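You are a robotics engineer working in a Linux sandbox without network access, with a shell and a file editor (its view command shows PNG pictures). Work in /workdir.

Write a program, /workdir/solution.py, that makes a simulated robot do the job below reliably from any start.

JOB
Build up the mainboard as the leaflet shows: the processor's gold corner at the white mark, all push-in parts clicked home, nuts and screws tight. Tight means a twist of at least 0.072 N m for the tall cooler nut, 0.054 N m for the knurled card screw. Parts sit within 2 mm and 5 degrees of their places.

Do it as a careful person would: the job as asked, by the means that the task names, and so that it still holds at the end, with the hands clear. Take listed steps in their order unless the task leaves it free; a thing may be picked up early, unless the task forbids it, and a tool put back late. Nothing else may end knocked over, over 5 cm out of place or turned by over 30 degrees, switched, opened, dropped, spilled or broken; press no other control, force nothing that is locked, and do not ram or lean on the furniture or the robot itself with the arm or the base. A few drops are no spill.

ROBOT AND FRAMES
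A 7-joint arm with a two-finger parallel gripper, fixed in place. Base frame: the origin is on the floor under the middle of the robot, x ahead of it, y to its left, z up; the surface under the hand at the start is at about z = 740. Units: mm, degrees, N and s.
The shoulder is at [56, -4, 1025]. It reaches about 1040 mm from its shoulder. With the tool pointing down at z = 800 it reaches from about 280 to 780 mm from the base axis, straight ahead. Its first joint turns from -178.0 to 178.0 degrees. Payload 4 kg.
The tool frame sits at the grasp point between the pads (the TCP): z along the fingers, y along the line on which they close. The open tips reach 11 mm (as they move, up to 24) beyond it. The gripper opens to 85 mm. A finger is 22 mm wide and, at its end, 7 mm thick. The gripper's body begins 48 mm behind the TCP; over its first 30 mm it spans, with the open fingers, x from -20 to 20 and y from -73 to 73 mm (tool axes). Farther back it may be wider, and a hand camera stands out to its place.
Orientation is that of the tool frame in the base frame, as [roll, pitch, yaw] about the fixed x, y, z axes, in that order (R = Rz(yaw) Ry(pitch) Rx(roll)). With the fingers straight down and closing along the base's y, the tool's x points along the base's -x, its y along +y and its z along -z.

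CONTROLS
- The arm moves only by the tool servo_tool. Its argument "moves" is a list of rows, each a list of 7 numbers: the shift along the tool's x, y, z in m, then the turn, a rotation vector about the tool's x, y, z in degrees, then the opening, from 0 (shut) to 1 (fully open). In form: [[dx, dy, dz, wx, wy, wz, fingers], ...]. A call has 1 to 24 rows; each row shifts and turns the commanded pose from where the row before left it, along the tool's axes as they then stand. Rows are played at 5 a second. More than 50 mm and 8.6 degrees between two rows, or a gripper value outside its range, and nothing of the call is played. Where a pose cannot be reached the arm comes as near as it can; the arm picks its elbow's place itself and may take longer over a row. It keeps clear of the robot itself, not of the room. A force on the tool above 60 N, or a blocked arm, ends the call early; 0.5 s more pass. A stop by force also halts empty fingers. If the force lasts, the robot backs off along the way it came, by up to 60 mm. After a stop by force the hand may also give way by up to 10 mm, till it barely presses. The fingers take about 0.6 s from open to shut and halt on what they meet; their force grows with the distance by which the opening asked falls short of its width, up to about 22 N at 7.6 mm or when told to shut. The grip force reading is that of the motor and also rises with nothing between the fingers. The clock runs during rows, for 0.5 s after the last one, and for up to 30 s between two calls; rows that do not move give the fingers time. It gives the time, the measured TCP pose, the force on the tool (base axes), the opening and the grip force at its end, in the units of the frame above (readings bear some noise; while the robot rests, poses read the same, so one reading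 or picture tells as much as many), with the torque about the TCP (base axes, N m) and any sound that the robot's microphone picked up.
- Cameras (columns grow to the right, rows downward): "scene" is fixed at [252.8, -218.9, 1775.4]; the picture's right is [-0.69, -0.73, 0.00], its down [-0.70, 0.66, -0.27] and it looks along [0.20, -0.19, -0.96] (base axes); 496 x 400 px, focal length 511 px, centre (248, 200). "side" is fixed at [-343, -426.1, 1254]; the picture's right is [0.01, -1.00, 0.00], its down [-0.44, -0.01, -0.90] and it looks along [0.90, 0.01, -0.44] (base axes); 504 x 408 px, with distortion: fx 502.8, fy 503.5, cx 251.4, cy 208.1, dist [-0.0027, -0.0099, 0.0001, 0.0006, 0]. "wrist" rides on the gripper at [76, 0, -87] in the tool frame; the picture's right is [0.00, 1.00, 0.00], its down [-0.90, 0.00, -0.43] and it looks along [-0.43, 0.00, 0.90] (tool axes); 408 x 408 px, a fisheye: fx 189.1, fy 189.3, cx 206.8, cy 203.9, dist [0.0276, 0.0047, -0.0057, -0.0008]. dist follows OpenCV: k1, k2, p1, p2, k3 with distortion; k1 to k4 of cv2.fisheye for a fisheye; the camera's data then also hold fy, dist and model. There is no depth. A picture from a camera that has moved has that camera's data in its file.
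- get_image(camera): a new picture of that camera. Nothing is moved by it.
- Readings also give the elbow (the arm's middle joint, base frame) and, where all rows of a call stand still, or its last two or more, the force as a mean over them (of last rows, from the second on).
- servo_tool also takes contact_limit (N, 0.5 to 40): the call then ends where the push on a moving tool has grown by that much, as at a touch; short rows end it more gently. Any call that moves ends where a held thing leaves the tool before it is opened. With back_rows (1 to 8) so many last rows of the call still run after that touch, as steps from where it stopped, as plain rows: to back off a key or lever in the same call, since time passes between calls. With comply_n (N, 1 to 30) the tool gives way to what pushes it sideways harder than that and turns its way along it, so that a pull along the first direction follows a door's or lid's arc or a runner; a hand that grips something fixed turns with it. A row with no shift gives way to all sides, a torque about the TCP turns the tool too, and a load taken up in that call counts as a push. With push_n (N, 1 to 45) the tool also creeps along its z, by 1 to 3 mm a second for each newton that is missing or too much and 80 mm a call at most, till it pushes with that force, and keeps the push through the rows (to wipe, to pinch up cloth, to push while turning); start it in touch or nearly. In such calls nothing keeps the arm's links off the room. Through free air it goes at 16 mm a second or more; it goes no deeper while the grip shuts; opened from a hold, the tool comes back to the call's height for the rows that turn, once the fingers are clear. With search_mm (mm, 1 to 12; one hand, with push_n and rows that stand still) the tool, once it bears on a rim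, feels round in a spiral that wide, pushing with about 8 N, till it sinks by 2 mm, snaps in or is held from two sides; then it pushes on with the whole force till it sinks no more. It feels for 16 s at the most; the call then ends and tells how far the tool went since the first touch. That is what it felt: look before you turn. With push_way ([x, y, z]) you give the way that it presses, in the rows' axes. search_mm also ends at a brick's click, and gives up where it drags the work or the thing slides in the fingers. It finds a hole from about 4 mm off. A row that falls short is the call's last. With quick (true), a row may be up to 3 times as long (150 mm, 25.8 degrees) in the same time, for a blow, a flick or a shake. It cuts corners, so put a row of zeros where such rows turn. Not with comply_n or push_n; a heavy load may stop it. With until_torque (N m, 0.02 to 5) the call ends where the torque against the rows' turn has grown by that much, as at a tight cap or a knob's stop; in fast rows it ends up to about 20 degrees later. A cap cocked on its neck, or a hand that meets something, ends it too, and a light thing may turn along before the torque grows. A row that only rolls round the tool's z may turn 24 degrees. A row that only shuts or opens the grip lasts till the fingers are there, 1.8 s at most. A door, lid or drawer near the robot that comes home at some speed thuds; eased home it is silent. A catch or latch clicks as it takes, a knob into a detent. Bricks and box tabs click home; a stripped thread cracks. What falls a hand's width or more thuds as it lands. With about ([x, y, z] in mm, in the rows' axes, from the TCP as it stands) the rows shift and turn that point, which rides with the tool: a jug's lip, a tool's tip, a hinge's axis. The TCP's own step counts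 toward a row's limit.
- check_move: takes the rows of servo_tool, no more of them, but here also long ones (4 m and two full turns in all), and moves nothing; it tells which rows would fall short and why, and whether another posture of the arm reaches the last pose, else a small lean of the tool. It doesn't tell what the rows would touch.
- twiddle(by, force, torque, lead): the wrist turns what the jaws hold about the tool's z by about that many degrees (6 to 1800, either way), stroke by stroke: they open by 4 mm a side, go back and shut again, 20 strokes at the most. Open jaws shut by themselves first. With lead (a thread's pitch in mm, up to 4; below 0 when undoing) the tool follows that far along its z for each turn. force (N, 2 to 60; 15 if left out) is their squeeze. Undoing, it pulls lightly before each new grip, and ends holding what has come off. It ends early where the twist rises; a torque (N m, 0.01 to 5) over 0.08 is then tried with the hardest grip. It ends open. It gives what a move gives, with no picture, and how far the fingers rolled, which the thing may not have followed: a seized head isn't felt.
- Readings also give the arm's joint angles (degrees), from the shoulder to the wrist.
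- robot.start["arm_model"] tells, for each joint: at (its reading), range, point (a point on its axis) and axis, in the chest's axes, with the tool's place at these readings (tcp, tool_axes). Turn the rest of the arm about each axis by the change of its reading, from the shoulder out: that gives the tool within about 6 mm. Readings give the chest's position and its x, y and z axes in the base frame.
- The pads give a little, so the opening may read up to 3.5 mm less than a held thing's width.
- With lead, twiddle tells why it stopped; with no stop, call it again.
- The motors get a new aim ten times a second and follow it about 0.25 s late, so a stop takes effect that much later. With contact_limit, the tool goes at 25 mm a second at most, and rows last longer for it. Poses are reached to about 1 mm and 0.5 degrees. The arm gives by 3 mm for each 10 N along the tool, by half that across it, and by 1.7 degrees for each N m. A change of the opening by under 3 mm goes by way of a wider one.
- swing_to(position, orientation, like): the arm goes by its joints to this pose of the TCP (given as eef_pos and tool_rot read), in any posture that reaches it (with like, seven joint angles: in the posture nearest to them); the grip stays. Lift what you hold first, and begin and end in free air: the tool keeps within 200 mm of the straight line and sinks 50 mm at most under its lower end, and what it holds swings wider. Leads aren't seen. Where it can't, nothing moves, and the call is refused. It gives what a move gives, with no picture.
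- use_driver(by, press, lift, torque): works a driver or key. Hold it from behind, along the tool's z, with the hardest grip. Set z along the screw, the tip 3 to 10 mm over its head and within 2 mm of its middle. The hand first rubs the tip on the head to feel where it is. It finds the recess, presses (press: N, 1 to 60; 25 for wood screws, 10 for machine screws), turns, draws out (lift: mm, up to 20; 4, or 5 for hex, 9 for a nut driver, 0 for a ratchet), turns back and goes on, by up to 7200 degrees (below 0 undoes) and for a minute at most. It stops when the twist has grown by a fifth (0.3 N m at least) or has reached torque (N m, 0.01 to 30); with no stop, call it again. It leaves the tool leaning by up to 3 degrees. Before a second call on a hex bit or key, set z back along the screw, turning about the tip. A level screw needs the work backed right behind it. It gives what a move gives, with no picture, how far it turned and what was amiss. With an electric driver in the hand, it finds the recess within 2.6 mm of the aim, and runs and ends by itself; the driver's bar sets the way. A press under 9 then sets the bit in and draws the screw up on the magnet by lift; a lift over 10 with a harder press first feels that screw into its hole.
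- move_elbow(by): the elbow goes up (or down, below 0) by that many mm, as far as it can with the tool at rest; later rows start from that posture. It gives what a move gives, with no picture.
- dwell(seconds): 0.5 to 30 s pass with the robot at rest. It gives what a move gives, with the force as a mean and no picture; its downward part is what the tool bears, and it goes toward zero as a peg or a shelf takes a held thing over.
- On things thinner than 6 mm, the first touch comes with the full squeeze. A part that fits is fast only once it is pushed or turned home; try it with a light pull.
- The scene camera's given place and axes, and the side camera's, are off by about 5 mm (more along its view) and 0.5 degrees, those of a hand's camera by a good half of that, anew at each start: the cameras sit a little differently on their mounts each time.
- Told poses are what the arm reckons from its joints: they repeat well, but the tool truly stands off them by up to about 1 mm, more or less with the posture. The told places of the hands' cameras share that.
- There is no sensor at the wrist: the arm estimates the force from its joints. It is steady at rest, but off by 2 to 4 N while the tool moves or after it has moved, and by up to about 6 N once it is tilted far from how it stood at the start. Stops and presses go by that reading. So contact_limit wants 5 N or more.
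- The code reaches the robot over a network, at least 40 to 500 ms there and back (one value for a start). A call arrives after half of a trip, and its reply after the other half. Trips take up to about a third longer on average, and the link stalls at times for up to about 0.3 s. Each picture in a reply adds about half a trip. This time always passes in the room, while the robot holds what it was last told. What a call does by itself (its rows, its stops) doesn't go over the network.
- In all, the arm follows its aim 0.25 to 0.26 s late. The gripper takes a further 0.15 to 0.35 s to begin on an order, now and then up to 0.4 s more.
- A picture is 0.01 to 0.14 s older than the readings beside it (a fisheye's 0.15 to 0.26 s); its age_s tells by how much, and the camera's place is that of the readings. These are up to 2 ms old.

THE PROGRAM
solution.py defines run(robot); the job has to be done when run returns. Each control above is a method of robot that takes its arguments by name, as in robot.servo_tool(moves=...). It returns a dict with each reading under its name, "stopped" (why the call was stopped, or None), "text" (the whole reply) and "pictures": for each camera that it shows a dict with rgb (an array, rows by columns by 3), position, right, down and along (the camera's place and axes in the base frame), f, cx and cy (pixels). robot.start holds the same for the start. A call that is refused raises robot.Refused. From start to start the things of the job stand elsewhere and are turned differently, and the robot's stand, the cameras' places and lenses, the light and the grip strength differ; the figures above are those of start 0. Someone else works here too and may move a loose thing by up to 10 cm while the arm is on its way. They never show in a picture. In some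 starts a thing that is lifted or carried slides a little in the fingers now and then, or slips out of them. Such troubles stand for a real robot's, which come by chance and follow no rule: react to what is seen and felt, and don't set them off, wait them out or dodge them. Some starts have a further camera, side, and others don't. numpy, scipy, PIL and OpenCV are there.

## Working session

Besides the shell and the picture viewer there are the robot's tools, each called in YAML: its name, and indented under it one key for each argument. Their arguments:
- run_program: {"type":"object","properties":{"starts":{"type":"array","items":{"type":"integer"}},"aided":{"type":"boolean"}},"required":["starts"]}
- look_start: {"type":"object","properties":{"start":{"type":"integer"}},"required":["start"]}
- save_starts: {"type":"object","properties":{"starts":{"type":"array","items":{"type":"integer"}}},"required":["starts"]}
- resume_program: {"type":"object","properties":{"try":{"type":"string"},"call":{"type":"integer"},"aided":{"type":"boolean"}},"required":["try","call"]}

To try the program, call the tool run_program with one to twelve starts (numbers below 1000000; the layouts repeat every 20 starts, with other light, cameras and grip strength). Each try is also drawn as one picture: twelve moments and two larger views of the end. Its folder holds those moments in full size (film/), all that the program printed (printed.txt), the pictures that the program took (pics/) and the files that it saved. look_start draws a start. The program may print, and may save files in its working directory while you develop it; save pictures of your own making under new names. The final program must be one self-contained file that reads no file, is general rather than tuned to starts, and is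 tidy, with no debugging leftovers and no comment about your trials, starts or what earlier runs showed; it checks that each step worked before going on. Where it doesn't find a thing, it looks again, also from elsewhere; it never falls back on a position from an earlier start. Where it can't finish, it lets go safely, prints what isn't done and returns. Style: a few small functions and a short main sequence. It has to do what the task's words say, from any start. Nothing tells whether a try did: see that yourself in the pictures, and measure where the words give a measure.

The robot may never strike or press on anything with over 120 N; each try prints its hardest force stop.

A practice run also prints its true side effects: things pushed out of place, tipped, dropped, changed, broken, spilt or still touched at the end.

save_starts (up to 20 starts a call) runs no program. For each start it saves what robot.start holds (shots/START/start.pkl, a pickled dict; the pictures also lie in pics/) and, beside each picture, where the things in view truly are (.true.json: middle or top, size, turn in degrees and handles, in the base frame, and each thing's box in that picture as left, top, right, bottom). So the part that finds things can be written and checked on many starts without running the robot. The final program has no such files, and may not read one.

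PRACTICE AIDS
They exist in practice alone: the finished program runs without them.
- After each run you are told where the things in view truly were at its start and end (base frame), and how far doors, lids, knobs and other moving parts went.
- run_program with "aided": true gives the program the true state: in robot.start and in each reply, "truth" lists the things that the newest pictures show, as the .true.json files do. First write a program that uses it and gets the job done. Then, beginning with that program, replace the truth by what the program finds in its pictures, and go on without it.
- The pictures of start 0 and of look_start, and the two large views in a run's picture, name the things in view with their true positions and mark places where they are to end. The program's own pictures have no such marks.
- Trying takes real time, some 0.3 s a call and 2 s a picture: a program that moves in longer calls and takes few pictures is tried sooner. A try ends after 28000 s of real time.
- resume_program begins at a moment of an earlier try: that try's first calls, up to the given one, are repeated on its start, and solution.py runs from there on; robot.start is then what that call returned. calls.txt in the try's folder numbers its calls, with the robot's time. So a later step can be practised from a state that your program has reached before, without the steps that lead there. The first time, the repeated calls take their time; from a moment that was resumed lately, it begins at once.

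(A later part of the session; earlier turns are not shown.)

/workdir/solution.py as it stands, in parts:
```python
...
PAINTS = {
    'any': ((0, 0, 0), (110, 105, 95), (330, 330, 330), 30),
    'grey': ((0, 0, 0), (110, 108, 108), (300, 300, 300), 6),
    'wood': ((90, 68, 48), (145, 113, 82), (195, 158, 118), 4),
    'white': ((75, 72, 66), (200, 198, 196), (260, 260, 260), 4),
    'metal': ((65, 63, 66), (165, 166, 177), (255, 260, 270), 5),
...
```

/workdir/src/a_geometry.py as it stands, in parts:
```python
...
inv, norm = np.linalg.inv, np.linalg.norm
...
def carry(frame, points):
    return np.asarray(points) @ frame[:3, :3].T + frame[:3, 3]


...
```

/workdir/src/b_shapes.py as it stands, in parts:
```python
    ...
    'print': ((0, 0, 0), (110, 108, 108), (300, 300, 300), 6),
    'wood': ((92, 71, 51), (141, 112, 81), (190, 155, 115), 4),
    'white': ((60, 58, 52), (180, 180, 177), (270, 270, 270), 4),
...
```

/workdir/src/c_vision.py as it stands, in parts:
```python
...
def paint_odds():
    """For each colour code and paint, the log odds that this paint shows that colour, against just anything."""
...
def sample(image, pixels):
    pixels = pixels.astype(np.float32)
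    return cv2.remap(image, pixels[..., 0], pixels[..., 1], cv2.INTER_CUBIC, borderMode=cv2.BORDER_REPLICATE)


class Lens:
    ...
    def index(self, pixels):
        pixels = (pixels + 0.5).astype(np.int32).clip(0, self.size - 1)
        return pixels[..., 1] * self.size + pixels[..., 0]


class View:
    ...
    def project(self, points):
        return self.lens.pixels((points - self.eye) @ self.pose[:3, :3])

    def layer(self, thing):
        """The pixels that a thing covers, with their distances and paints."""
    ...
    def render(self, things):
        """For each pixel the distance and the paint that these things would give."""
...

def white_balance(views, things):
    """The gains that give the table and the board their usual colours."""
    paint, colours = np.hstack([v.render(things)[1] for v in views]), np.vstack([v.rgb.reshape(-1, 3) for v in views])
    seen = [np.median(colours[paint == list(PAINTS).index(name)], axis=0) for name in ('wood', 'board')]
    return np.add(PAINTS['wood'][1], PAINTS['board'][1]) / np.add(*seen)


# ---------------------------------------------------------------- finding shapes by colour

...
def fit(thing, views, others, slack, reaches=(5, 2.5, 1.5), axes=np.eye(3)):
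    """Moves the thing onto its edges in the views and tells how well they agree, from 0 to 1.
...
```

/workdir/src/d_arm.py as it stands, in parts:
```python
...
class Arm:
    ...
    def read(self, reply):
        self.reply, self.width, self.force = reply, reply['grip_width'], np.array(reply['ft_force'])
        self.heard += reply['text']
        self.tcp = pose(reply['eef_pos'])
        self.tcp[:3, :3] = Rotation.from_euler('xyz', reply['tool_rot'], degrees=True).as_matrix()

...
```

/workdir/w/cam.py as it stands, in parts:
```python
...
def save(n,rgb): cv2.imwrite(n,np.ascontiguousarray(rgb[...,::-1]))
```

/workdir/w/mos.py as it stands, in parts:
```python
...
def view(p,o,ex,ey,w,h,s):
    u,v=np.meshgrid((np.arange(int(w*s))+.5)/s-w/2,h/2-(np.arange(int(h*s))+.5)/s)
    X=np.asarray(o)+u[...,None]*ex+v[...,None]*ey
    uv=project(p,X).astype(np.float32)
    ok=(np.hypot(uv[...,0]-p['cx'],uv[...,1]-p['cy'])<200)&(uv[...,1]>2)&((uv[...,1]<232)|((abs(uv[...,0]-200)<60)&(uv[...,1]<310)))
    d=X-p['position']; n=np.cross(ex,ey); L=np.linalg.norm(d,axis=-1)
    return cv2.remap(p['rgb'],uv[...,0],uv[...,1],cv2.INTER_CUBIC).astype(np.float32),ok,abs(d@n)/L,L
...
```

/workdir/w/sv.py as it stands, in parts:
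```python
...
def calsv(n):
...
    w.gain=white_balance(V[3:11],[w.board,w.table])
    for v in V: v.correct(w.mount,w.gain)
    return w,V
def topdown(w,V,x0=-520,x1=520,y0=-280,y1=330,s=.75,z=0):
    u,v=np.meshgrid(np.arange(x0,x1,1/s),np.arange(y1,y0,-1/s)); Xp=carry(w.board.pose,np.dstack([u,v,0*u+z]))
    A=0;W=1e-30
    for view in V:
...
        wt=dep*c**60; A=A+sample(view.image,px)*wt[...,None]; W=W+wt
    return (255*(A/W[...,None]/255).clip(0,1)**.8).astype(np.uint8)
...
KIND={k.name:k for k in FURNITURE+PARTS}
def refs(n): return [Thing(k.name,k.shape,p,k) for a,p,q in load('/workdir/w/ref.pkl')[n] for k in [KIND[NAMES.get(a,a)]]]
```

```bash
cd /workdir; cat src/e_world.py src/f_find.py; for f in lib sv build f1 f2 dev_survey truth; do echo "#### $f"; cat w/$f.py; done
```

```text
# ---------------------------------------------------------------- the work place

class World:
    """The arm, and what is known about the things round it."""

    def __init__(self, robot):
        self.arm, self.lens = Arm(robot), Lens(robot.start['pictures']['wrist'])
        self.mount, self.gain, self.level, self.held = np.eye(4), np.ones(3), 740, None
        self.board, self.table, self.leaflet = Thing('board', BOARD), Thing('table', None), Thing('leaflet', LEAFLET)
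        self.furniture = {kind.name: Thing(kind.name, kind.shape, None, kind) for kind in FURNITURE}
        self.loose = [Thing(kind.name, kind.shape, None, kind) for kind in PARTS for _ in kind.seats]
        self.things = [self.board, self.table, self.leaflet, Thing('floor', FLOOR, np.eye(4)), *self.furniture.values(), *self.loose]

    def others(self, *apart):
        return [thing for thing in self.things if thing.pose is not None and thing not in apart]

    def carried(self, tool):
        """The hand at a tool pose, and what it holds."""
        load = [self.held[0].at(tool @ self.held[1])] if self.held else []
        return [self.arm.hand().at(tool), *load]

    def room(self, tools):
        """How far the hand and what it holds stay from everything else at these tool poses."""
        obstacles = Obstacles(self.others(self.held and self.held[0]))
        return min(obstacles.room(thing) for tool in tools for thing in self.carried(tool))

    def raised(self, tool, height):
        """The pose lifted till all that the arm carries is that high above the table."""
        lowest = min(carry(thing.pose, thing.shape.hull)[:, 2].min() for thing in self.carried(tool))
        return self.arm.within_reach(pose(max(self.level + height - lowest, 0) * Z) @ tool)

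    def travel(self, target):
        """Up, across and down to the target, no higher than it takes to clear everything."""
        arm = self.arm
        for height in range(70, 300, 25):
            start, end = self.raised(arm.aim, height), self.raised(target, height)
            path = between(start, end, 16)
            postures = [arm.posture(tool)[0] for tool in path]
            straight = (all(angles is not None for angles in postures) and abs(np.diff(postures, axis=0)).max() < 20
                        and abs(postures[0] - arm.reply['joint angles']).max() < 25)
            if not straight:
                first = arm.reply['joint angles'] if postures[0] is None else postures[0]
                path = [arm.tool_at(angles) for angles in np.linspace(first, postures[-1], 16)]
            if self.room(path) > 18:
                break
        if straight:
            arrived = arm.glide(start, end, target)
        else:
            arm.glide(start)
            arm.swing(end)
            arrived = not arm.reply['stopped'] and arm.glide(target)
        if not arrived:
            raise Trouble('the arm did not get where it was sent')

    def snap(self):
        self.arm.settle()
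        picture = self.arm.robot.get_image(camera='wrist')['pictures']['wrist']
        return View(picture, self.arm.hand(), self.lens, self.mount, self.gain)

    def look(self, point, yaw, distance, tilt=0):
        """A picture of a point from that far above it, the camera facing `yaw` from the fingers."""
        tool = pointing_down(yaw) @ spin(Y, tilt)
        tool[:3, 3] = point - tool[:3, :3] @ (CAMERA + distance * Z)
        self.travel(self.arm.within_reach(tool))
        return self.snap()

    def spots(self, middle, radius, count=30000):
        """Random spots just above the table, round a point."""
        spots = np.c_[rng.uniform(-radius, radius, (count, 2)) + middle[:2], self.level + rng.uniform(5, 35, count)]
        return spots[norm(spots[:, :2] - middle[:2], axis=1) < radius]


def guess_gain(rgb):
    """A first white balance, from all that has the hue of the table."""
    rgb = rgb.reshape(-1, 3).astype(float)
    wood = (rgb[:, 0] > 100) & (rgb[:, 0] > 1.1 * rgb[:, 1]) & (rgb[:, 0] > 1.45 * rgb[:, 2])
    return PAINTS['wood'][1] / np.median(rgb[wood], axis=0) * 1.1 if wood.sum() > 500 else np.ones(3)


def find_board(world):
    """Looks for the board where the first picture suggests it, and then all round the robot."""
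    arm, board = world.arm, world.board
    picture = arm.reply['pictures']['wrist']
    world.gain = guess_gain(picture['rgb'])
    view = View(picture, arm.hand(), world.lens, world.mount, world.gain)
    spots = world.spots(arm.shoulder, 900)
    hint = np.median(Finder(BOARD, [view], []).guesses(spots, [np.eye(4)])[:, :3, 3], axis=0) - arm.shoulder
    for turn in (0, -45, 45, -90, 90):
        yaw = np.degrees(np.arctan2(hint[1], hint[0])) + turn
        view = world.look(carry(spin(Z, yaw), (540, 0, world.level)) + arm.shoulder * (X + Y), yaw, 420)
        world.gain = guess_gain(view.rgb)
        view.correct(world.mount, world.gain)
        finder = Finder(BOARD, [view], [])
        board.pose = finder.climb(finder.guesses(spots, [pose(world.level * Z)]), (30, 30, 0, 0, 0, 15))[0]
        if fit(board, [view], [], (10, 10, 5, 0.5, 0.5, 3)) > 0.22 and finder.rate(board.pose[None])[1][0] > 5000:
            return view
    raise Trouble('the board was not found')


def survey(world):
    """Pictures of the whole work place, and of the board from all sides."""
    def look(x, y, turn, distance, tilt=0):
        return world.look(carry(world.board.pose, (x, y, 0)), yaw_of(world.board.pose) + 90 + turn, distance, tilt)
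    views = [look(0, -10, -90, 230, -20), look(0, -10, 90, 230, -20)]
    return views + [look(x, y, 0, 280) for x, y in ((-110, -120), (-310, -120), (-310, 90), (-110, 90),
                                                    (110, 90), (310, 90), (310, -120), (110, -120))]


def calibrate(world, views):
    """Finds the camera's true place on the hand and the board's pose, from the board's edges and the finger pads."""
    board, drift = world.board, np.zeros(12)
    board.pose = pose((*board.pose[:2, 3], world.level), Z * yaw_of(board.pose))
    stiffness = np.diag(1 / np.square([4, 4, 4, 0.5, 0.5, 0.5, 10, 10, 1, 0.01, 0.01, 3]))
    for n, reach in enumerate((8, 5, 2.5, 1.5, 1.5)):
        edges, slopes, centre = [], [], board.centre()
        for view in views:
            found = [find_edges(view, board, [view.hand], reach), find_edges(view, Thing('pads', PADS, view.hand.pose), [], reach)]
            for seen, on_board in zip(found[:1 + (n > 2)], (1, 0)):
                edges.append(seen)
                slopes.append(np.c_[-seen.slopes(view.eye) @ np.kron(np.eye(2), view.pose[:3, :3]), on_board * seen.slopes(centre)])
        change = solve(edges, slopes, stiffness, drift, reach)[0]
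        drift += change
        world.mount = world.mount @ pose(change[:3], change[3:6])
        board.pose = pose(centre + change[6:9], change[9:]) @ pose(-centre) @ board.pose
        for view in views:
            view.correct(world.mount, world.gain)
    world.level = board.pose[2, 3]


def measure_table(world, views):
    """The table reaches as far as wood is seen; the leaflet stands where the wood ends behind the board."""
    steps = np.arange(-600, 600, 4)
    grid = np.dstack([*np.meshgrid(steps, steps), np.zeros((len(steps),) * 2)])
    votes = []
    for view in views:
        where = view.lens.index(view.project(carry(world.board.pose, grid)))
        shown = view.render([world.board])[0][where] > 5000
        votes.append(shown * np.sign(paint_odds()[view.code[where], list(PAINTS).index('wood')] - 1))
    wood = np.sign(np.sum(votes, axis=0))
    xs, ys = (steps[count > 0.4 * count.max()] for count in ((wood > 0).sum(0), (wood > 0).sum(1)))
    world.table.shape, world.table.pose = Shape(box('wood', xs[0], xs[-1], ys[0], 600, -25, 0), step=20), world.board.pose
    fit(world.table, views, world.others(world.table), (10, 10, 0.1, 0.01, 0.01, 0.3), (8, 4, 2))
    lines = []
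    for yaw in np.arange(-40, 41, 1.5):
        along, behind = np.moveaxis(carry(spin(Z, -yaw), grid[90:211, 90:211])[..., :2], 2, 0)
        stencil = (abs(along) < 210) * (abs(behind) < 25) * -np.sign(behind)
        match = cv2.filter2D(wood, -1, stencil) * (grid[..., 1] > 160)
        lines.append((match.max(), yaw, match.argmax()))
    _, yaw, place = max(lines)
    world.leaflet.pose = world.board.pose @ pose(grid.reshape(-1, 3)[place], yaw * Z) @ spin(X, -28.4)
    fit(world.leaflet, views, world.others(world.leaflet), (20, 10, 0.1, 0.05, 0.05, 3), (12, 6, 3))


# ---------------------------------------------------------------- finding the things

CUBE_TURNS = [pose(turn=turn) for turn in Rotation.create_group('O').as_rotvec(degrees=True)]


def resting(shape, turn, level):
    """The shape turned that way, with its lowest point at that level."""
    return pose((level - carry(pose(turn=turn), shape.hull)[:, 2].min()) * Z, turn)


def slack_of(thing):
    """How far a thing may be from where it was last seen: a flat one stays flat."""
    tilt = 4 if 'card' in thing.name or abs(thing.pose[2, 2]) < 0.999 else 0.3
    return np.array([3, 3, 1.5 if thing.kind.seats else 0.2, tilt, tilt, 4])


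def homes(world, kind):
    name, places = kind.homes
    return [world.furniture[name].pose @ pose(place) for place in places]


def candidates(world, thing, finder):
    """The few poses of a thing that suit the colours best."""
    shape, kind, table = thing.shape, thing.kind, world.table
    spots = carry(table.pose, rng.uniform((*table.shape.low[0, :2], 2), (480, 330, 45), (60000, 3)))
    stride, tilt = 2 + shape.radius / 6, 20 * ('card' in thing.name)
    rise = 30 if tilt else 12 * bool(kind.seats)
    freedom = np.array([stride, stride, rise / 4, tilt, tilt, np.degrees(stride / shape.radius)])
    poses = list(finder.climb(finder.guesses(spots, [resting(shape, turn, world.level) for turn in kind.stances], rise), freedom))
    if not shape.rod.all():
        middle = pose(shape.middle[0])
        poses += [best @ middle @ turn @ inv(middle) for best in poses[:2] for turn in CUBE_TURNS if tilt or turn[2, 2] > 0.9]
    return list(finder.climb(np.array(poses), freedom / 3, 5))


def search(world, thing, views):
    """Sets a thing to the pose that suits colours and edges best and in which it could rest."""
    others = world.others(thing)
    finder, obstacles, at_home, rated = Finder(thing.shape, views, others), Obstacles(others), homes(world, thing.kind), []
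    for n, frame in enumerate(at_home + candidates(world, thing, finder)):
        tried = thing.at(frame)
        nearest = sorted(views, key=lambda view: norm(view.eye - tried.centre()))[:4]
        agreement = fit(tried, nearest, others, slack_of(tried), (3, 1.5))
        gain, cover = finder.rate(tried.pose[None])
        odds = 1.5 if n < len(at_home) else 1 / (1 + (obstacles.room(tried) / 4) ** 2) * (1 - 0.2 * (tried.pose[2, 2] < 0.9))
        taken = any(norm(other.centre() - tried.centre()) < 8 for other in others if other.kind and other.kind.seats)
        rated.append((agreement ** 2 * odds * (gain[0] + 0.5 * cover[0]) * (not taken), n, tried.pose))
    thing.pose = max(rated)[2]
    return rated


#### lib
import glob,pickle,sys,time
for _f in sorted(glob.glob('/workdir/src/[a-y]_*.py')): exec(compile(open(_f).read(),_f,'exec'))
from cam import save
from mos import tile
from truth import things as truth_things
np.set_printoptions(precision=2,suppress=True,linewidth=170)
def load(f): return pickle.load(open(f,'rb'))
def mkview(p):
    t,R=p['tcp']; T=pose(t); T[:3,:3]=R
    return View(p,Thing('hand',hand(round(p['grip'])),T),Lens(p),np.eye(4),(1,1.09,1.23))
def draw(view,things,centre,w,px=400,others=(),hand=True):
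    centre=np.asarray(centre,float)
    d=unit(centre-view.eye); up=-view.pose[:3,1]; ex=unit(np.cross(d,up)); ey=np.cross(ex,d)
    u,v=np.meshgrid((np.arange(px)+.5)/px*w-w/2,w/2-(np.arange(px)+.5)/px*w)
    im=sample(view.image,view.project(centre+u[...,None]*ex+v[...,None]*ey))
    im=(255*(im/255).clip(0,1)**.75).astype(np.uint8)
    for t in things:
        e=find_edges(view,t,[o for o in [*things,*others]+[view.hand]*hand if o is not t],1.5)
        r=e.points-view.eye; r=r*(norm(centre-view.eye)/(r@d))[:,None]+view.eye-centre
        wt=e.match(np.zeros(len(r)),.7)[1] if len(r) else []
        for q,k in zip(r,wt):
            cv2.circle(im,(int((q@ex/w+.5)*px),int((.5-q@ey/w)*px)),1,(0,255,0) if k>.3 else (255,0,255),-1)
    return im
def over(view,things,scale=1):
    im=cv2.resize((255*(view.image/255).clip(0,1)**.75).astype(np.uint8)[:320],None,fx=scale,fy=scale,interpolation=cv2.INTER_CUBIC)
    for t in things:
        e=find_edges(view,t,[o for o in [*things,view.hand] if o is not t],1.5)
        wt=e.match(np.zeros(len(e.points)),.7)[1] if len(e.points) else []
        for q,k in zip(((view.project(e.points)+.5)*scale).astype(int),wt):
            if q[1]<len(im): im[q[1],q[0]]=(0,255,0) if k>.3 else (255,0,255)
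    return im
def label(im,t): cv2.putText(im,str(t),(3,14),0,.5,(255,255,0)); return im
def near(V,Xp,n=4):
    o=[(norm(Xp-v.eye),i) for i,v in enumerate(V) if norm(v.project(np.array(Xp,float))-[206,204])<175 and (v.project(np.array(Xp,float))[1]<220 or abs(v.project(np.array(Xp,float))[0]-200)<45 and v.project(np.array(Xp,float))[1]<290)]
    return [V[i] for _,i in sorted(o)[:n]]
def fitdims(thing,views,others,sig=3,reaches=(5,3,2,1.5),show=True,hand=True):
    """frees every solid's bounds; pose stays"""
    sh=thing.shape; names=list(PAINTS); M=len(sh.low); lo,hi=sh.low.copy(),sh.high.copy(); drift=np.zeros(6*M)
    for reach in reaches:
        s=Shape(*[(names[p],r,l,h) for p,r,l,h in zip(sh.paint,sh.rod,lo,hi)],step=sh.step); t=Thing('',s,thing.pose)
        E=[find_edges(v,t,[*others]+[v.hand]*hand,reach) for v in views]; SL=[]
        for e in E:
            f=((carry(inv(t.pose),e.points)-s.low[e.solid])/(2*s.half[e.solid])); g=e.slope@t.pose[:3,:3]
            J=np.zeros((len(f),M,6)); J[np.arange(len(f)),e.solid]=np.c_[g*(1-f),g*f]; SL.append(J.reshape(len(f),6*M))
        K=np.eye(6*M)/sig**2
        for m in range(M):
            if s.half[m,2]<.2:
                a=np.zeros(6*M);a[6*m+2]=1;a[6*m+5]=-1;K+=np.outer(a,a)*1e4
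            if s.rod[m]:
                a=np.zeros(6*M);a[6*m+np.array([0,3,1,4])]=[-1,1,1,-1];K+=np.outer(a,a)*1e4
        c,w=solve(E,SL,K,drift,reach); drift+=c; c=c.reshape(M,6); lo+=c[:,:3]; hi+=c[:,3:]; hi=np.maximum(hi,lo+.05)
    A=np.vstack(SL); sd=np.sqrt(np.diag(inv(A.T*w@A/.49+K))).reshape(M,6)
    if show:
        print(thing.name,'q',w.mean().round(2))
        for m in range(M):
            f=lambda v,k:('%.1f'%v)+('?' if sd[m,k]>.3 else '')
            print(' ',m,names[sh.paint[m]],'rod' if sh.rod[m] else '', ' | '.join(f(lo[m,k],k)+' '+f(hi[m,k],k+3) for k in range(3)))
    return Thing(thing.name,Shape(*[(names[p],r,l,h) for p,r,l,h in zip(sh.paint,sh.rod,lo,hi)],step=sh.step),thing.pose)
def P(x,y,z,yaw): return pose((x,y,z),(0,0,yaw))
class Fake:
    def __init__(s,n): s.start=load(f'/workdir/shots/{n}/start.pkl')
#### sv
from lib import *
import os
RUN={n:glob.glob(f'/workdir/runs/0[01][09]_start{ {0:20,6:26}.get(n,n)}/survey.pkl')[0] for n in range(20)}
def tcp_of(r):
    T=pose(r['eef_pos']); T[:3,:3]=Rotation.from_euler('xyz',r['tool_rot'],degrees=True).as_matrix(); return T
def loadsv(n):
    shots,bp=load(RUN[n]); w=World(Fake(n)); w.gain=guess_gain(shots[0][0]['rgb']); w.board.pose=bp
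    return w,[View(p,Thing('hand',hand(round(r['grip_width'])),tcp_of(r)),w.lens,w.mount,w.gain) for p,r in shots]
def calsv(n):
    w,V=loadsv(n); w.mount,w.board.pose=load('/workdir/w/cal20.pkl')[n]; w.level=w.board.pose[2,3]; measure_table(w,V[:11])
    w.gain=white_balance(V[3:11],[w.board,w.table])
    for v in V: v.correct(w.mount,w.gain)
    return w,V
def topdown(w,V,x0=-520,x1=520,y0=-280,y1=330,s=.75,z=0):
    u,v=np.meshgrid(np.arange(x0,x1,1/s),np.arange(y1,y0,-1/s)); Xp=carry(w.board.pose,np.dstack([u,v,0*u+z]))
    A=0;W=1e-30
    for view in V:
        px=view.project(Xp); dep=view.render([])[0][view.lens.index(px)]>1000; d=Xp-view.eye; c=abs(d[...,2])/norm(d,axis=2)
        wt=dep*c**60; A=A+sample(view.image,px)*wt[...,None]; W=W+wt
    return (255*(A/W[...,None]/255).clip(0,1)**.8).astype(np.uint8)
NAMES={'long memory card':'memory card','processor heat sink':'processor sink','small cooler fan':'fan','long regulator heat sink':'regulator sink','square chipset heat sink':'chipset sink','tall cooler nut':'nut','knurled card screw':'screw'}
KIND={k.name:k for k in FURNITURE+PARTS}
def refs(n): return [Thing(k.name,k.shape,p,k) for a,p,q in load('/workdir/w/ref.pkl')[n] for k in [KIND[NAMES.get(a,a)]]]
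#### build
import glob,sys
src=''.join(open(f).read() for f in sorted(glob.glob('/workdir/src/[a-y]_*.py')))
for f in sys.argv[1:]: src+='\n\n'+open(f).read()
open('/workdir/solution.py','w').write(src.rstrip()+'\n')
#### f1
from sv import *
from multiprocessing import Pool
ORDER=['graphics card','network card','processor sink','fan','regulator sink','chipset sink','nut','screw','beeper']
def go(n):
    w,V=calsv(n); V=V[:11]; out=[]
    for t in w.furniture.values(): t0=time.time(); r=search(w,t,V); out.append((t.name,t.pose,r,time.time()-t0))
    for k in PARTS:
        if k.name not in ORDER:
            for t,h in zip([t for t in w.loose if t.kind is k],homes(w,k)): t.pose=h
    for name in ORDER:
        for t in w.loose:
            if t.name==name: t0=time.time(); r=search(w,t,V); out.append((t.name,t.pose,r,time.time()-t0))
    L=inv(w.board.pose)@w.table.pose; print(n,carry(L,w.table.shape.low[0])[:2],round(yaw_of(L),2),end='; ')
    return out
if __name__=='__main__':
    N=[int(a) for a in sys.argv[1:]] or range(20)
    with Pool(2) as p: R=dict(zip(N,p.map(go,N)))
    pickle.dump(R,open('found.pkl','wb'))
#### f2
from sv import *
import collections
R=load('found.pkl'); D=collections.defaultdict(list)
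for n,out in R.items():
    T=refs(n)
    for name,p,r,dt in out:
        o=[x for x in T if x.name==name]; t=o[0].at(p)
        e=min([norm(t.centre()-x.centre()) for x in o]); a=min([norm(turn_of(inv(p)@x.pose)) for x in o])
        if name in('graphics card','network card','tray','stand') and a>10: e+=1000
        D[name].append((n,e,max(r)[0],dt))
print()
for name,l in D.items():
    a=np.array(l); ok=a[:,1]<5; b=a[ok] if ok.any() else a
    print(f'{name[:20]:20s} ok {ok.sum()}/{len(a)} err {np.median(b[:,1]):.1f} s {b[:,2].min():.0f}-{np.median(b[:,2]):.0f} t {a[:,3].mean():.1f}', ' '.join('%d:%.0f(%.0f)'%tuple(r[:3]) for r in a[~ok][:12]))
#### dev_survey
LAY={0: ([354.9, -294.9, 1036.4], [708.0, -334.0, 785.0], [373.0, -281.0, 761.0], [321.0, -460.0, 751.0], [558.0, -65.0, 748.0]), 1: ([276.5, -367.7, 1071.3], [491.0, -342.0, 758.0], [585.0, -247.0, 761.0], [196.0, -499.0, 751.0], [730.0, -325.0, 748.0]), 2: ([65.2, -370.0, 1116.0], [370.0, -392.0, 770.0], [550.0, -250.0, 756.0], [245.0, -506.0, 754.0], [614.0, -177.0, 748.0]), 3: ([372.9, -269.0, 1036.5], [454.0, -507.0, 751.0], [399.0, -339.0, 758.0], [98.0, -535.0, 757.0], [485.0, -121.0, 748.0]), 4: ([-149.4, -344.9, 1086.4], [303.0, -568.0, 761.0], [232.0, -350.0, 760.0], [180.0, -506.0, 754.0], [674.0, -353.0, 748.0]), 5: ([518.1, -164.5, 1031.5], [403.0, -290.0, 767.0], [320.0, -158.0, 750.0], [170.0, -407.0, 751.0], [731.0, -264.0, 748.0]), 6: ([447.5, -55.7, 1039.4], [403.0, -461.0, 771.0], [566.0, -356.0, 758.0], [286.0, -472.0, 754.0], [753.0, -287.0, 748.0]), 7: ([430.3, -89.1, 1093.1], [538.0, -374.0, 763.0], [704.0, -241.0, 749.0], [264.0, -494.0, 751.0], [710.0, -422.0, 748.0]), 8: ([497.3, -188.5, 1051.9], [553.0, -287.0, 761.0], [356.0, -338.0, 765.0], [226.0, -532.0, 751.0], [435.0, -79.0, 748.0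]), 9: ([446.9, -109.1, 1069.4], [577.0, -378.0, 747.0], [427.0, -419.0, 756.0], [77.0, -542.0, 757.0], [526.0, -172.0, 748.0]), 10: ([445.2, -284.4, 1037.4], [560.0, -314.0, 770.0], [329.0, -127.0, 749.0], [218.0, -444.0, 757.0], [740.0, -313.0, 748.0]), 11: ([400.0, -226.4, 1122.8], [666.0, -316.0, 753.0], [344.0, -195.0, 752.0], [258.0, -494.0, 751.0], [501.0, 2.0, 748.0]), 12: ([270.7, -373.9, 1078.4], [346.0, -456.0, 778.0], [637.0, -320.0, 754.0], [157.0, -477.0, 751.0], [660.0, -244.0, 748.0]), 13: ([461.8, -56.0, 1060.3], [402.0, -253.0, 763.0], [504.0, -301.0, 770.0], [259.0, -436.0, 757.0], [714.0, -102.0, 748.0]), 14: ([379.2, -254.8, 1117.8], [546.0, -295.0, 760.0], [345.0, -455.0, 776.0], [239.0, -538.0, 751.0], [734.0, -320.0, 748.0]), 15: ([52.8, -436.9, 1068.0], [345.0, -340.0, 753.0], [547.0, -541.0, 775.0], [223.0, -611.0, 746.0], [487.0, -168.0, 748.0]), 16: ([321.0, -346.0, 1101.5], [413.0, -462.0, 766.0], [459.0, -296.0, 756.0], [241.0, -542.0, 751.0], [653.0, -271.0, 748.0]), 17: ([85.0, -476.1, 1038.5], [419.0, -500.0, 776.0], [654.0, -217.0, 753.0], [283.0, -353.0, 751.0], [638.0, -460.0, 748.0]), 18: ([225.8, -400.8, 1051.4], [553.0, -138.0, 756.0], [539.0, -377.0, 755.0], [175.0, -436.0, 754.0], [698.0, -296.0, 748.0]), 19: ([86.6, -366.1, 1089.5], [725.0, -334.0, 747.0], [467.0, -368.0, 787.0], [259.0, -319.0, 751.0], [881.0, -265.0, 748.0])}
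import pickle,time,traceback
class Spy:
    def __init__(s,robot): s.robot=robot; s.start=robot.start; s.Refused=robot.Refused; s.last=robot.start; s.shots=[]
    def __getattr__(s,name):
        def call(**k):
            t=s.last['clock']
            r=getattr(s.robot,name)(**k)
            if name=='get_image': s.shots.append((r['pictures']['wrist'],{k:v for k,v in s.last.items() if k not in('pictures','arm_model')}))
            else:
                s.last=r
            return r
        return call
def run(robot):
    robot=Spy(robot); world=World(robot)
    try:
        find_board(world); print('board',world.board.pose[:3,3].round(1),yaw_of(world.board.pose),world.gain.round(2),len(robot.shots))
        survey(world)
        n=min(LAY,key=lambda k:norm(np.subtract(LAY[k][0],robot.start['eef_pos']))); _,g,c,sc,ch=LAY[n]
        for p,turns in((sc,(0,)),(g,(-50,50)),(c,(50,-50)),(ch,(0,))):
            for t in turns: world.look(np.array(p),np.degrees(np.arctan2(p[1],p[0]-60))+t,185,-10)
    except Exception: print(traceback.format_exc()[-700:])
    pickle.dump((robot.shots,world.board.pose),open('survey.pkl','wb'))
#### truth
import json, glob
def things(s):
    out=[]
    for f in sorted(glob.glob(f'/workdir/shots/{s}/pics/*.true.json')):
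        for t in json.load(open(f))['things']:
            if not any(o['name']==t['name'] and o.get('centre')==t.get('centre') for o in out): out.append(t)
    return out
if __name__=='__main__':
    import collections
    D=collections.defaultdict(list)
    for s in range(20):
        for t in things(s): D[t['name']].append((s,t))
    for n,l in D.items():
        print('==',n,l[0][1]['size'], len(l))
        print('  '+' | '.join(f"{s}:{[int(x) for x in t['centre']]} y{int(t['yaw'])} t{t['tilt']}" for s,t in l))
```

```bash
cd /workdir; mv src/bb_kinds.py src/b_with_kinds.py; ls src; export OMP_NUM_THREADS=1 OPENBLAS_NUM_THREADS=1; cd w; time python3 f1.py; python3 f2.py
```

```text
a_geometry.py
b_shapes.py
b_with_kinds.py
c_vision.py
d_arm.py
e_world.py
f_find.py
0 [-398.65 -221.07] 0.02; 1 [-397.7  -222.91] 0.03; 2 [-400.79 -223.1 ] -0.08; 6 [-400.68 -222.64] -0.3; 7 [-405.26 -225.  ] 0.08; 8 [-401.65 -218.69] -0.09; 15 [-401.96 -224.73] -0.01; 16 [-396.15 -217.87] -0.02; 17 [-396.66 -215.88] -0.1; 18 [-403.22 -225.53] 0.11; 19 [-393.66 -225.27] 0.33; 3 [-390.36 -215.56] -0.06; 4 [-399.41 -221.92] -0.17; 5 [-395.88 -222.97] 0.16; 9 [-397.41 -222.21] 0.07; 10 [-408.51 -231.38] 0.3; 11 [-395.03 -221.53] 0.39; 12 [-393.97 -226.07] -0.04; 13 [-399.68 -221.25] -0.02; 14 [-395.39 -220.15] -0.06; 
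tray                 ok 19/20 err 0.2 s 13211-32155 t 2.0 6:1526(142)
stand                ok 18/20 err 0.3 s 3877-12082 t 0.7 6:1518(2169) 11:1001(5739)
rack                 ok 19/20 err 0.3 s 8278-15996 t 0.5 6:163(779)
graphics card        ok 17/20 err 0.5 s 363-2549 t 1.1 3:1022(122) 6:1016(52) 19:1002(219)
network card         ok 18/20 err 0.3 s 328-1539 t 1.0 15:5(67) 19:1259(0)
processor sink       ok 20/20 err 0.4 s 26-3591 t 0.8 
fan                  ok 20/20 err 0.4 s 999-2618 t 0.7 
regulator sink       ok 20/20 err 1.3 s 174-879 t 0.7 
chipset sink         ok 19/20 err 1.3 s 465-1383 t 0.5 19:6(64)
nut                  ok 32/40 err 0.3 s 32-226 t 0.8 3:362(9) 6:99(16) 6:397(9) 10:634(5) 10:588(1) 14:491(4) 15:353(5) 19:423(4)
screw                ok 26/40 err 0.4 s 25-223 t 0.7 0:10(40) 2:8(18) 4:129(67) 5:186(59) 6:10(30) 6:332(3) 7:7(44) 7:638(9) 8:7(71) 15:205(118) 16:10(38) 17:10(40)
beeper               ok 11/20 err 0.8 s 6-146 t 0.7 3:470(13) 4:254(79) 5:183(105) 6:196(75) 9:237(2) 10:425(5) 14:434(4) 15:521(20) 19:252(3)
real	2m28.136s
user	4m8.138s
sys	0m19.503s
```

View /workdir/start0/pics/000_scene.png

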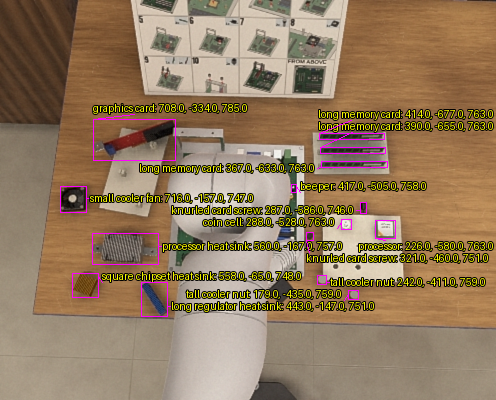

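```bash
cd /workdir/w; export OMP_NUM_THREADS=1 OPENBLAS_NUM_THREADS=1; cat > g1.py <<'E'
from sv import *
ims=[]
for n in (6,11):
    w,V=calsv(n); print(w.gain, w.table.shape.low,w.table.shape.high, (inv(w.board.pose)@w.leaflet.pose)[:3,3])
    ims.append(topdown(w,V[3:11]))
save('t.png',np.vstack(ims))
E
python3 g1.py
```

```text
[0.72 0.83 0.96] [[-396. -220.  -25.]] [[596. 600.   0.]] [-28.72 226.24   0.13]
[1.07 1.11 1.14] [[-392. -212.  -25.]] [[596. 600.   0.]] [-40.82 254.23  -0.08]
```

View /workdir/w/t.png

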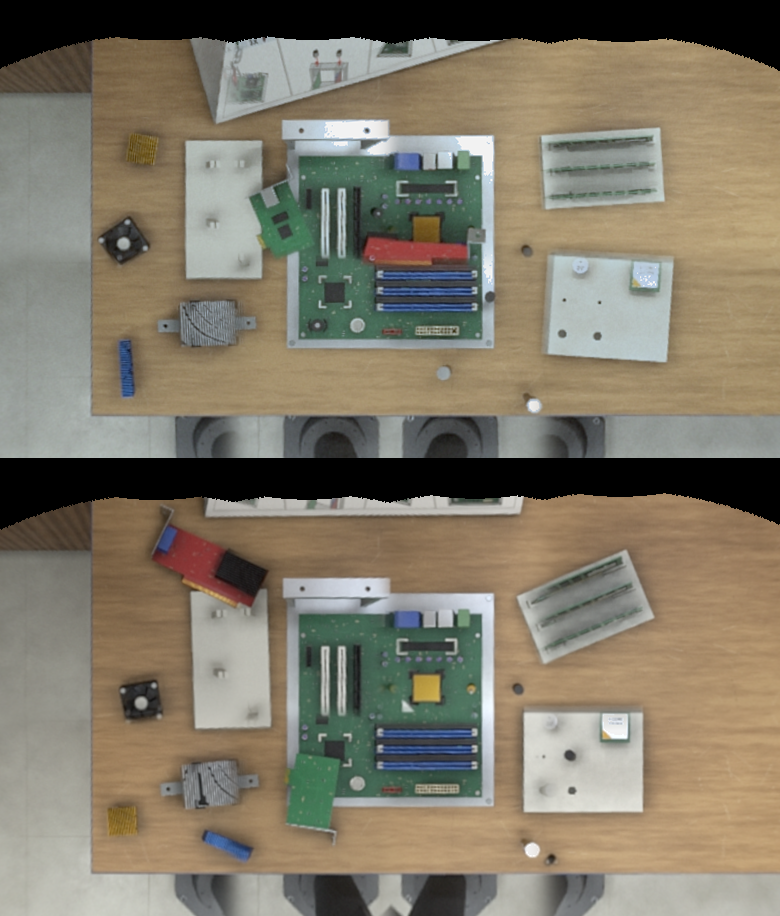

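```bash
cd /workdir/w; export OMP_NUM_THREADS=1 OPENBLAS_NUM_THREADS=1; cat > g1.py <<'E'
from sv import *
for n in range(20):
    w,V=calsv(n); T=[t for t in refs(n) if t.name=='tray'][0]
    v=V[9]; i,d,p=v.layer(T); i=i[p==list(PAINTS).index('white')]
    print(n,w.gain, np.percentile(v.rgb.reshape(-1,3)[i],50,axis=0), np.percentile(v.image.reshape(-1,3)[i],50,axis=0), np.median(paint_odds()[v.code[i],3]))
E
python3 g1.py
```

```text
0 [0.96 0.99 0.99] [195. 186. 178.] [187.16 185.05 176.78] 2.06871
1 [0.85 0.93 0.99] [198. 179. 161.] [167.34 166.15 159.9 ] 2.2653322
2 [0.78 0.89 0.95] [205. 190. 166.] [160.47 169.08 158.36] 1.8360704
3 [0.83 0.97 1.13] [193. 166. 137.] [159.58 161.02 155.2 ] 2.2079027
4 [0.68 0.7  0.71] [235. 234. 222.] [159.73 164.48 158.57] 2.037648
5 [0.75 0.88 0.98] [250. 227. 196.] [187.99 200.17 192.03] 1.684327
6 [0.72 0.83 0.96] [234. 217. 186.] [167.39 179.91 178.61] 0.7303646
7 [0.62 0.69 0.75] [254. 241. 218.] [157.51 166.98 162.94] 1.4082819
8 [1.05 1.11 1.21] [174. 165. 146.] [182.6  182.91 176.42] 2.4542236
9 [0.87 0.87 0.94] [195. 191. 170.] [169.3  166.91 159.03] 2.0018098
10 [0.74 0.81 0.93] [235. 215. 183.] [173.3  174.52 170.1 ] 2.41804
11 [1.07 1.11 1.14] [179. 172. 159.] [192.07 190.67 181.54] 2.06871
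12 [0.79 0.86 0.9 ] [227. 214. 196.] [179.16 183.7  175.43] 2.2684577
13 [0.79 0.86 0.95] [239. 224. 195.] [189.41 193.14 186.02] 2.476281
14 [0.88 0.89 0.91] [221. 216. 202.] [193.63 192.22 183.06] 2.0580735
15 [0.91 0.97 0.97] [194. 185. 175.] [177.29 179.45 169.17] 2.1144798
16 [0.9  0.97 1.04] [192. 182. 162.] [172.98 175.66 168.99] 2.399644
17 [0.94 1.04 1.12] [193. 179. 158.] [180.7  185.7  176.23] 2.164569
18 [0.96 1.02 1.1 ] [197. 185. 166.] [190.04 188.89 182.35] 2.3989034
19 [0.85 0.97 1.09] [230. 204. 175.] [196.12 198.87 190.79] 2.3989034
```

```bash
cd /workdir/w; export OMP_NUM_THREADS=1 OPENBLAS_NUM_THREADS=1; cat > g1.py <<'E'
from sv import *
N=list(PAINTS); R=[]
for n in range(20):
    w,V=calsv(n); T=[t for t in refs(n) if t.name in('tray','stand','rack')]
    def med(things,name,extra=()):
        c=np.vstack([v.rgb.reshape(-1,3)[(v.render([*things,*extra])[1]==N.index(name))&(v.render([*things,*extra])[0]==v.render(things)[0])] for v in V[3:11]]).astype(float)
        c=c[(c.max(1)<235)&(c.max(1)>40)]
        return np.median(np.log((c[:,[0,2]]+.5)/(c[:,1:2]+.5)),axis=0)
    R.append([med(T,'white'),med([w.board,w.table],'wood'),med([w.board],'board'),med([w.board],'metal'),med([w.board],'white'),med([w.leaflet],'print',[w.board]),-np.log(w.gain[[0,2]]/w.gain[1])])
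R=np.array(R); D=R[:,1:]-R[:,:1]
print((D.mean(0)*100).round(1)); print((D.std(0)*100).round(1)); print((abs(D-D.mean(0)).max(0)*100).round(1))
print((np.median(R-R[:,-1:],axis=0)*100).round(1))
E
python3 g1.py
```

```text
[[ 21.5 -28. ]
 [-43.  -18.1]
 [ -2.7   6.6]
 [ -2.9   1.4]
 [  0.9   1.2]
 [  1.4   5.1]]
[[0.6 0.8]
 [3.4 1.1]
 [0.6 0.3]
 [2.8 1. ]
 [0.6 1.4]
 [1.9 1.1]]
[[ 1.1  1.9]
 [ 6.5  2.1]
 [ 1.5  0.7]
 [11.4  2.9]
 [ 1.1  3.4]
 [ 3.9  2.5]]
[[ -1.2  -5. ]
 [ 20.2 -33.1]
 [-44.5 -23.4]
 [ -3.9   1.8]
 [ -4.3  -3.5]
 [  0.2  -3.6]
 [  0.    0. ]]
```

```bash
cd /workdir; export OMP_NUM_THREADS=1 OPENBLAS_NUM_THREADS=1; python3 - <<'E'
import re
s=open('src/c_vision.py').read()
old=s[s.index('def white_balance'):s.index('# ---------------------------------------------------------------- finding shapes by colour')]
new='''def white_balance(views, things):
    """The gains that give the table its usual colour."""
    wood = np.vstack([view.rgb.reshape(-1, 3)[view.render(things)[1] == list(PAINTS).index('wood')] for view in views])
    return PAINTS['wood'][1] / np.median(wood, axis=0)


'''
open('src/c_vision.py','w').write(s.replace(old,new))
s=open('src/b_shapes.py').read()
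s=s.replace("'wood': ((92, 71, 51), (141, 112, 81), (190, 155, 115), 4)","'wood': ((90, 71, 50), (140, 113, 81), (190, 156, 114), 4)")
open('src/b_shapes.py','w').write(s)
E
cd w; cat p1.py p2.py; cat > g1.py <<'E'
from sv import *
for n in range(20):
    w,V=calsv(n); T=[t for t in refs(n) if t.name=='tray'][0]
    v=V[9]; i,d,p=v.layer(T); i=i[p==list(PAINTS).index('white')]
    i2,d,p=V[0].layer(w.board); i2=i2[p==list(PAINTS).index('board')]
    print(n, np.percentile(v.image.reshape(-1,3)[i],50,axis=0).round(), np.median(paint_odds()[v.code[i],3]).round(1),np.percentile(V[0].image.reshape(-1,3)[i2],50,axis=0).round())
E
python3 g1.py
```

```text
from sv import *
import collections
from multiprocessing import Pool
names=list(PAINTS)
def go(n):
    w,V=calsv(n); T=[w.board,w.table]+refs(n); D=collections.defaultdict(list)
    for v in V[1:]:
        dep,paint=v.render(T); who=np.full(len(dep),-1)
        for k,t in enumerate(T):
            wh,d,p=v.layer(t); who[wh[d<=dep[wh]+1e-3]]=k
        lab=(who*20+paint).reshape(408,408).astype(np.float32); k3=np.ones((3,3),np.uint8)
        ok=((cv2.erode(lab,k3)==cv2.dilate(lab,k3)).ravel())&(who>=0)&(dep<400)&(paint>0)
        for l in np.unique(lab.ravel()[ok]).astype(int):
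            c=v.image.reshape(-1,3)[ok&(lab.ravel()==l)]
            D[T[l//20].name,names[l%20]].append(c[rng.permutation(len(c))[:1500]])
    return {k:np.vstack(c) for k,c in D.items()}
with Pool(2) as p: R=p.map(go,range(20))
pickle.dump(R,open('cols.pkl','wb'))
from lib import *
R=load('cols.pkl')
for k in sorted({k for r in R for k in r},key=lambda k:k[::-1]):
    c=np.vstack([r[k] for r in R if k in r]); L=c.sum(1); o=np.argsort(L); n=len(c)
    if n<300: continue
    f=lambda a,b:np.median(c[o[int(a*n):int(b*n)]],0).round().astype(int)
    pi=list(PAINTS).index(k[1]); od=[paint_odds()[colour_code(r[k]),pi].mean() for r in R if k in r]
    print(f'{k[1]:6s} {k[0][:14]:14s} {n:6d}',f(0,.04),f(.1,.2),f(.45,.55),f(.8,.9),f(.96,1),'odds %.1f %.1f'%(min(od),np.median(od)))
0 [184. 181. 172.] 2.0 [50. 79. 63.]
1 [166. 164. 157.] 2.2 [51. 79. 63.]
2 [162. 163. 155.] 2.2 [61. 82. 65.]
3 [160. 160. 154.] 2.2 [53. 81. 65.]
4 [162. 162. 156.] 2.3 [57. 82. 66.]
5 [191. 190. 182.] 2.4 [60. 80. 64.]
6 [168. 169. 167.] 2.1 [51. 69. 56.]
7 [160. 164. 158.] 2.0 [57. 79. 62.]
8 [178. 179. 171.] 2.4 [46. 75. 60.]
9 [166. 164. 155.] 1.9 [57. 87. 69.]
10 [174. 174. 168.] 2.4 [56. 82. 66.]
11 [187. 187. 176.] 2.0 [55. 87. 69.]
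12 [180. 175. 167.] 2.0 [55. 75. 61.]
13 [188. 186. 177.] 2.1 [46. 68. 54.]
14 [192. 188. 178.] 1.6 [49. 74. 60.]
15 [178. 177. 167.] 2.0 [52. 79. 65.]
16 [173. 171. 164.] 2.3 [55. 79. 65.]
17 [179. 179. 171.] 2.4 [51. 72. 59.]
18 [189. 188. 179.] 2.1 [53. 81. 65.]
19 [193. 192. 184.] 2.4 [51. 78. 62.]
```

```bash
cd /workdir; export OMP_NUM_THREADS=1 OPENBLAS_NUM_THREADS=1; cd w; cat > g1.py <<'E'
from sv import *
from scipy.spatial import ConvexHull
for name,com in (('network card',(-30,3,38)),('graphics card',(-75,3,38))):
    sh=KIND[name].shape; H=ConvexHull(sh.hull); seen=[]
    for eq,s in zip(H.equations,H.simplices):
        n=eq[:3]
        if abs(n[1])>.9:
            a,b,c=sh.hull[s]; p=np.array(com)-(n@com+eq[3])*n
            l=np.linalg.lstsq(np.c_[b-a,c-a],p-a,rcond=None)[0]
            if l.min()>-.1 and l.sum()<1.1: print(name,n.round(3),Rotation.align_vectors([-Z],[n])[0].as_rotvec(degrees=True).round(1))
for n in range(20):
    w,V=calsv(n); out=[]
    for t in refs(n):
        if 'card' in t.name and t.name!='memory card':
            L=inv(w.board.pose)@t.pose; out.append(f"{t.name[:3]} c{carry(L,t.shape.centre).round()} up{L[2,:3].round(2)}")
        if t.name=='chipset sink':
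            v=V[16]; fit(t,[v],[w.board,w.table],(3,3,.5,.1,.1,4)); steps=np.linspace(-14,14,57)
            g=sample(v.image,v.project(carry(t.pose,np.dstack([*np.meshgrid(steps,steps),np.full((57,57),16.5)])))).sum(2)
            out.append('fins %.0f %.0f'%(np.diff(g.mean(0)).std(),np.diff(g.mean(1)).std()))
    print(n,*sorted(out))
E
python3 g1.py
```

```text
network card [-0.03 -1.   -0.  ] [90.  -2.3  0. ]
network card [-0.18  0.98 -0.  ] [-88.6 -16.    0. ]
network card [-0.18  0.98 -0.  ] [-88.6 -16.    0. ]
graphics card [-0.02  1.    0.  ] [-90.   -1.8   0. ]
graphics card [-0.01 -1.   -0.  ] [90.  -1.3  0. ]
graphics card [-0.01 -1.   -0.  ] [90.  -1.3  0. ]
0 fins 90 6 gra c[-214.  132.   45.] up[ 0.01 -0.01  1.  ] net c[ -15. -142.   20.] up[-0.02  1.    0.07]
1 fins 79 3 gra c[-155.   34.   17.] up[ 0.02  1.   -0.05] net c[-289.   33.   20.] up[-0.07  1.    0.01]
2 fins 16 1 gra c[-35.  34.  30.] up[ 0.05 -1.   -0.02] net c[-262.   60.   15.] up[0.01 1.   0.02]
3 fins 38 2 gra c[-63. 174.  12.] up[ 0.04 -0.98  0.2 ] net c[-143.   17.   18.] up[ 0.07  1.   -0.01]
4 fins 49 1 gra c[87. 61. 22.] up[ 0.14 -0.99 -0.03] net c[ -17. -144.   20.] up[-0.1   0.98 -0.16]
5 fins 71 3 gra c[-80. -15.  28.] up[ 0.06 -1.   -0.  ] net c[-115. -167.    9.] up[ 0.    1.   -0.03]
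6 fins 56 1 gra c[41.  5. 32.] up[ 0.04 -0.79  0.61] net c[-148.   47.   17.] up[-0.01  1.    0.04]
7 fins 75 2 gra c[-117.   40.   24.] up[ 0.13 -0.84  0.53] net c[-327.   63.    8.] up[ 0.03  1.   -0.04]
8 fins 73 2 gra c[-238.   38.   22.] up[ 0.1  -0.97  0.22] net c[-62. -64.  25.] up[0.05 1.   0.01]
9 fins 63 3 gra c[-240.  170.    8.] up[ 0.03 -1.   -0.01] net c[-106.   93.   17.] up[ 0.14 -0.99 -0.08]
10 fins 20 1 gra c[-124.  112.   30.] up[ 0.13 -0.78  0.62] net c[ -93. -183.    6.] up[ 0.02  1.   -0.02]
11 fins 38 2 gra c[-248.  189.   12.] up[-0.02  1.   -0.07] net c[-106. -123.   13.] up[-0.07 -1.    0.02]
12 fins 45 3 gra c[28. 11. 38.] up[-0.01 -0.63  0.77] net c[-274.  121.   13.] up[0.06 0.99 0.12]
13 fins 52 2 gra c[ -6. -92.  24.] up[ 0. -1.  0.] net c[-43.  14.  31.] up[ 0.24 -0.97  0.03]
14 fins 53 2 gra c[-227.   41.   20.] up[ 0.01 -0.89  0.45] net c[28. 10. 36.] up[-0.24  0.97  0.09]
15 fins 29 2 gra c[-103. -121.   14.] up[ 0.11 -0.99 -0.01] net c[-104.  164.   34.] up[-0.26  0.    0.97]
16 fins 62 2 gra c[-15.  64.  28.] up[ 0.03 -1.    0.08] net c[-165.  -21.   17.] up[ 0.09 -0.9   0.42]
17 fins 99 2 gra c[58. 45. 37.] up[ 0.23 -0.97 -0.03] net c[-310.   10.   13.] up[ 0.12  0.99 -0.03]
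18 fins 60 2 gra c[-344.  -16.   16.] up[-0.08  1.    0.03] net c[-165.  143.   14.] up[0.01 0.99 0.12]
19 fins 0 0 gra c[-177.  194.    7.] up[ 0.04 -1.   -0.  ] net c[30. 35. 46.] up[-0.02 -0.03  1.  ]
```

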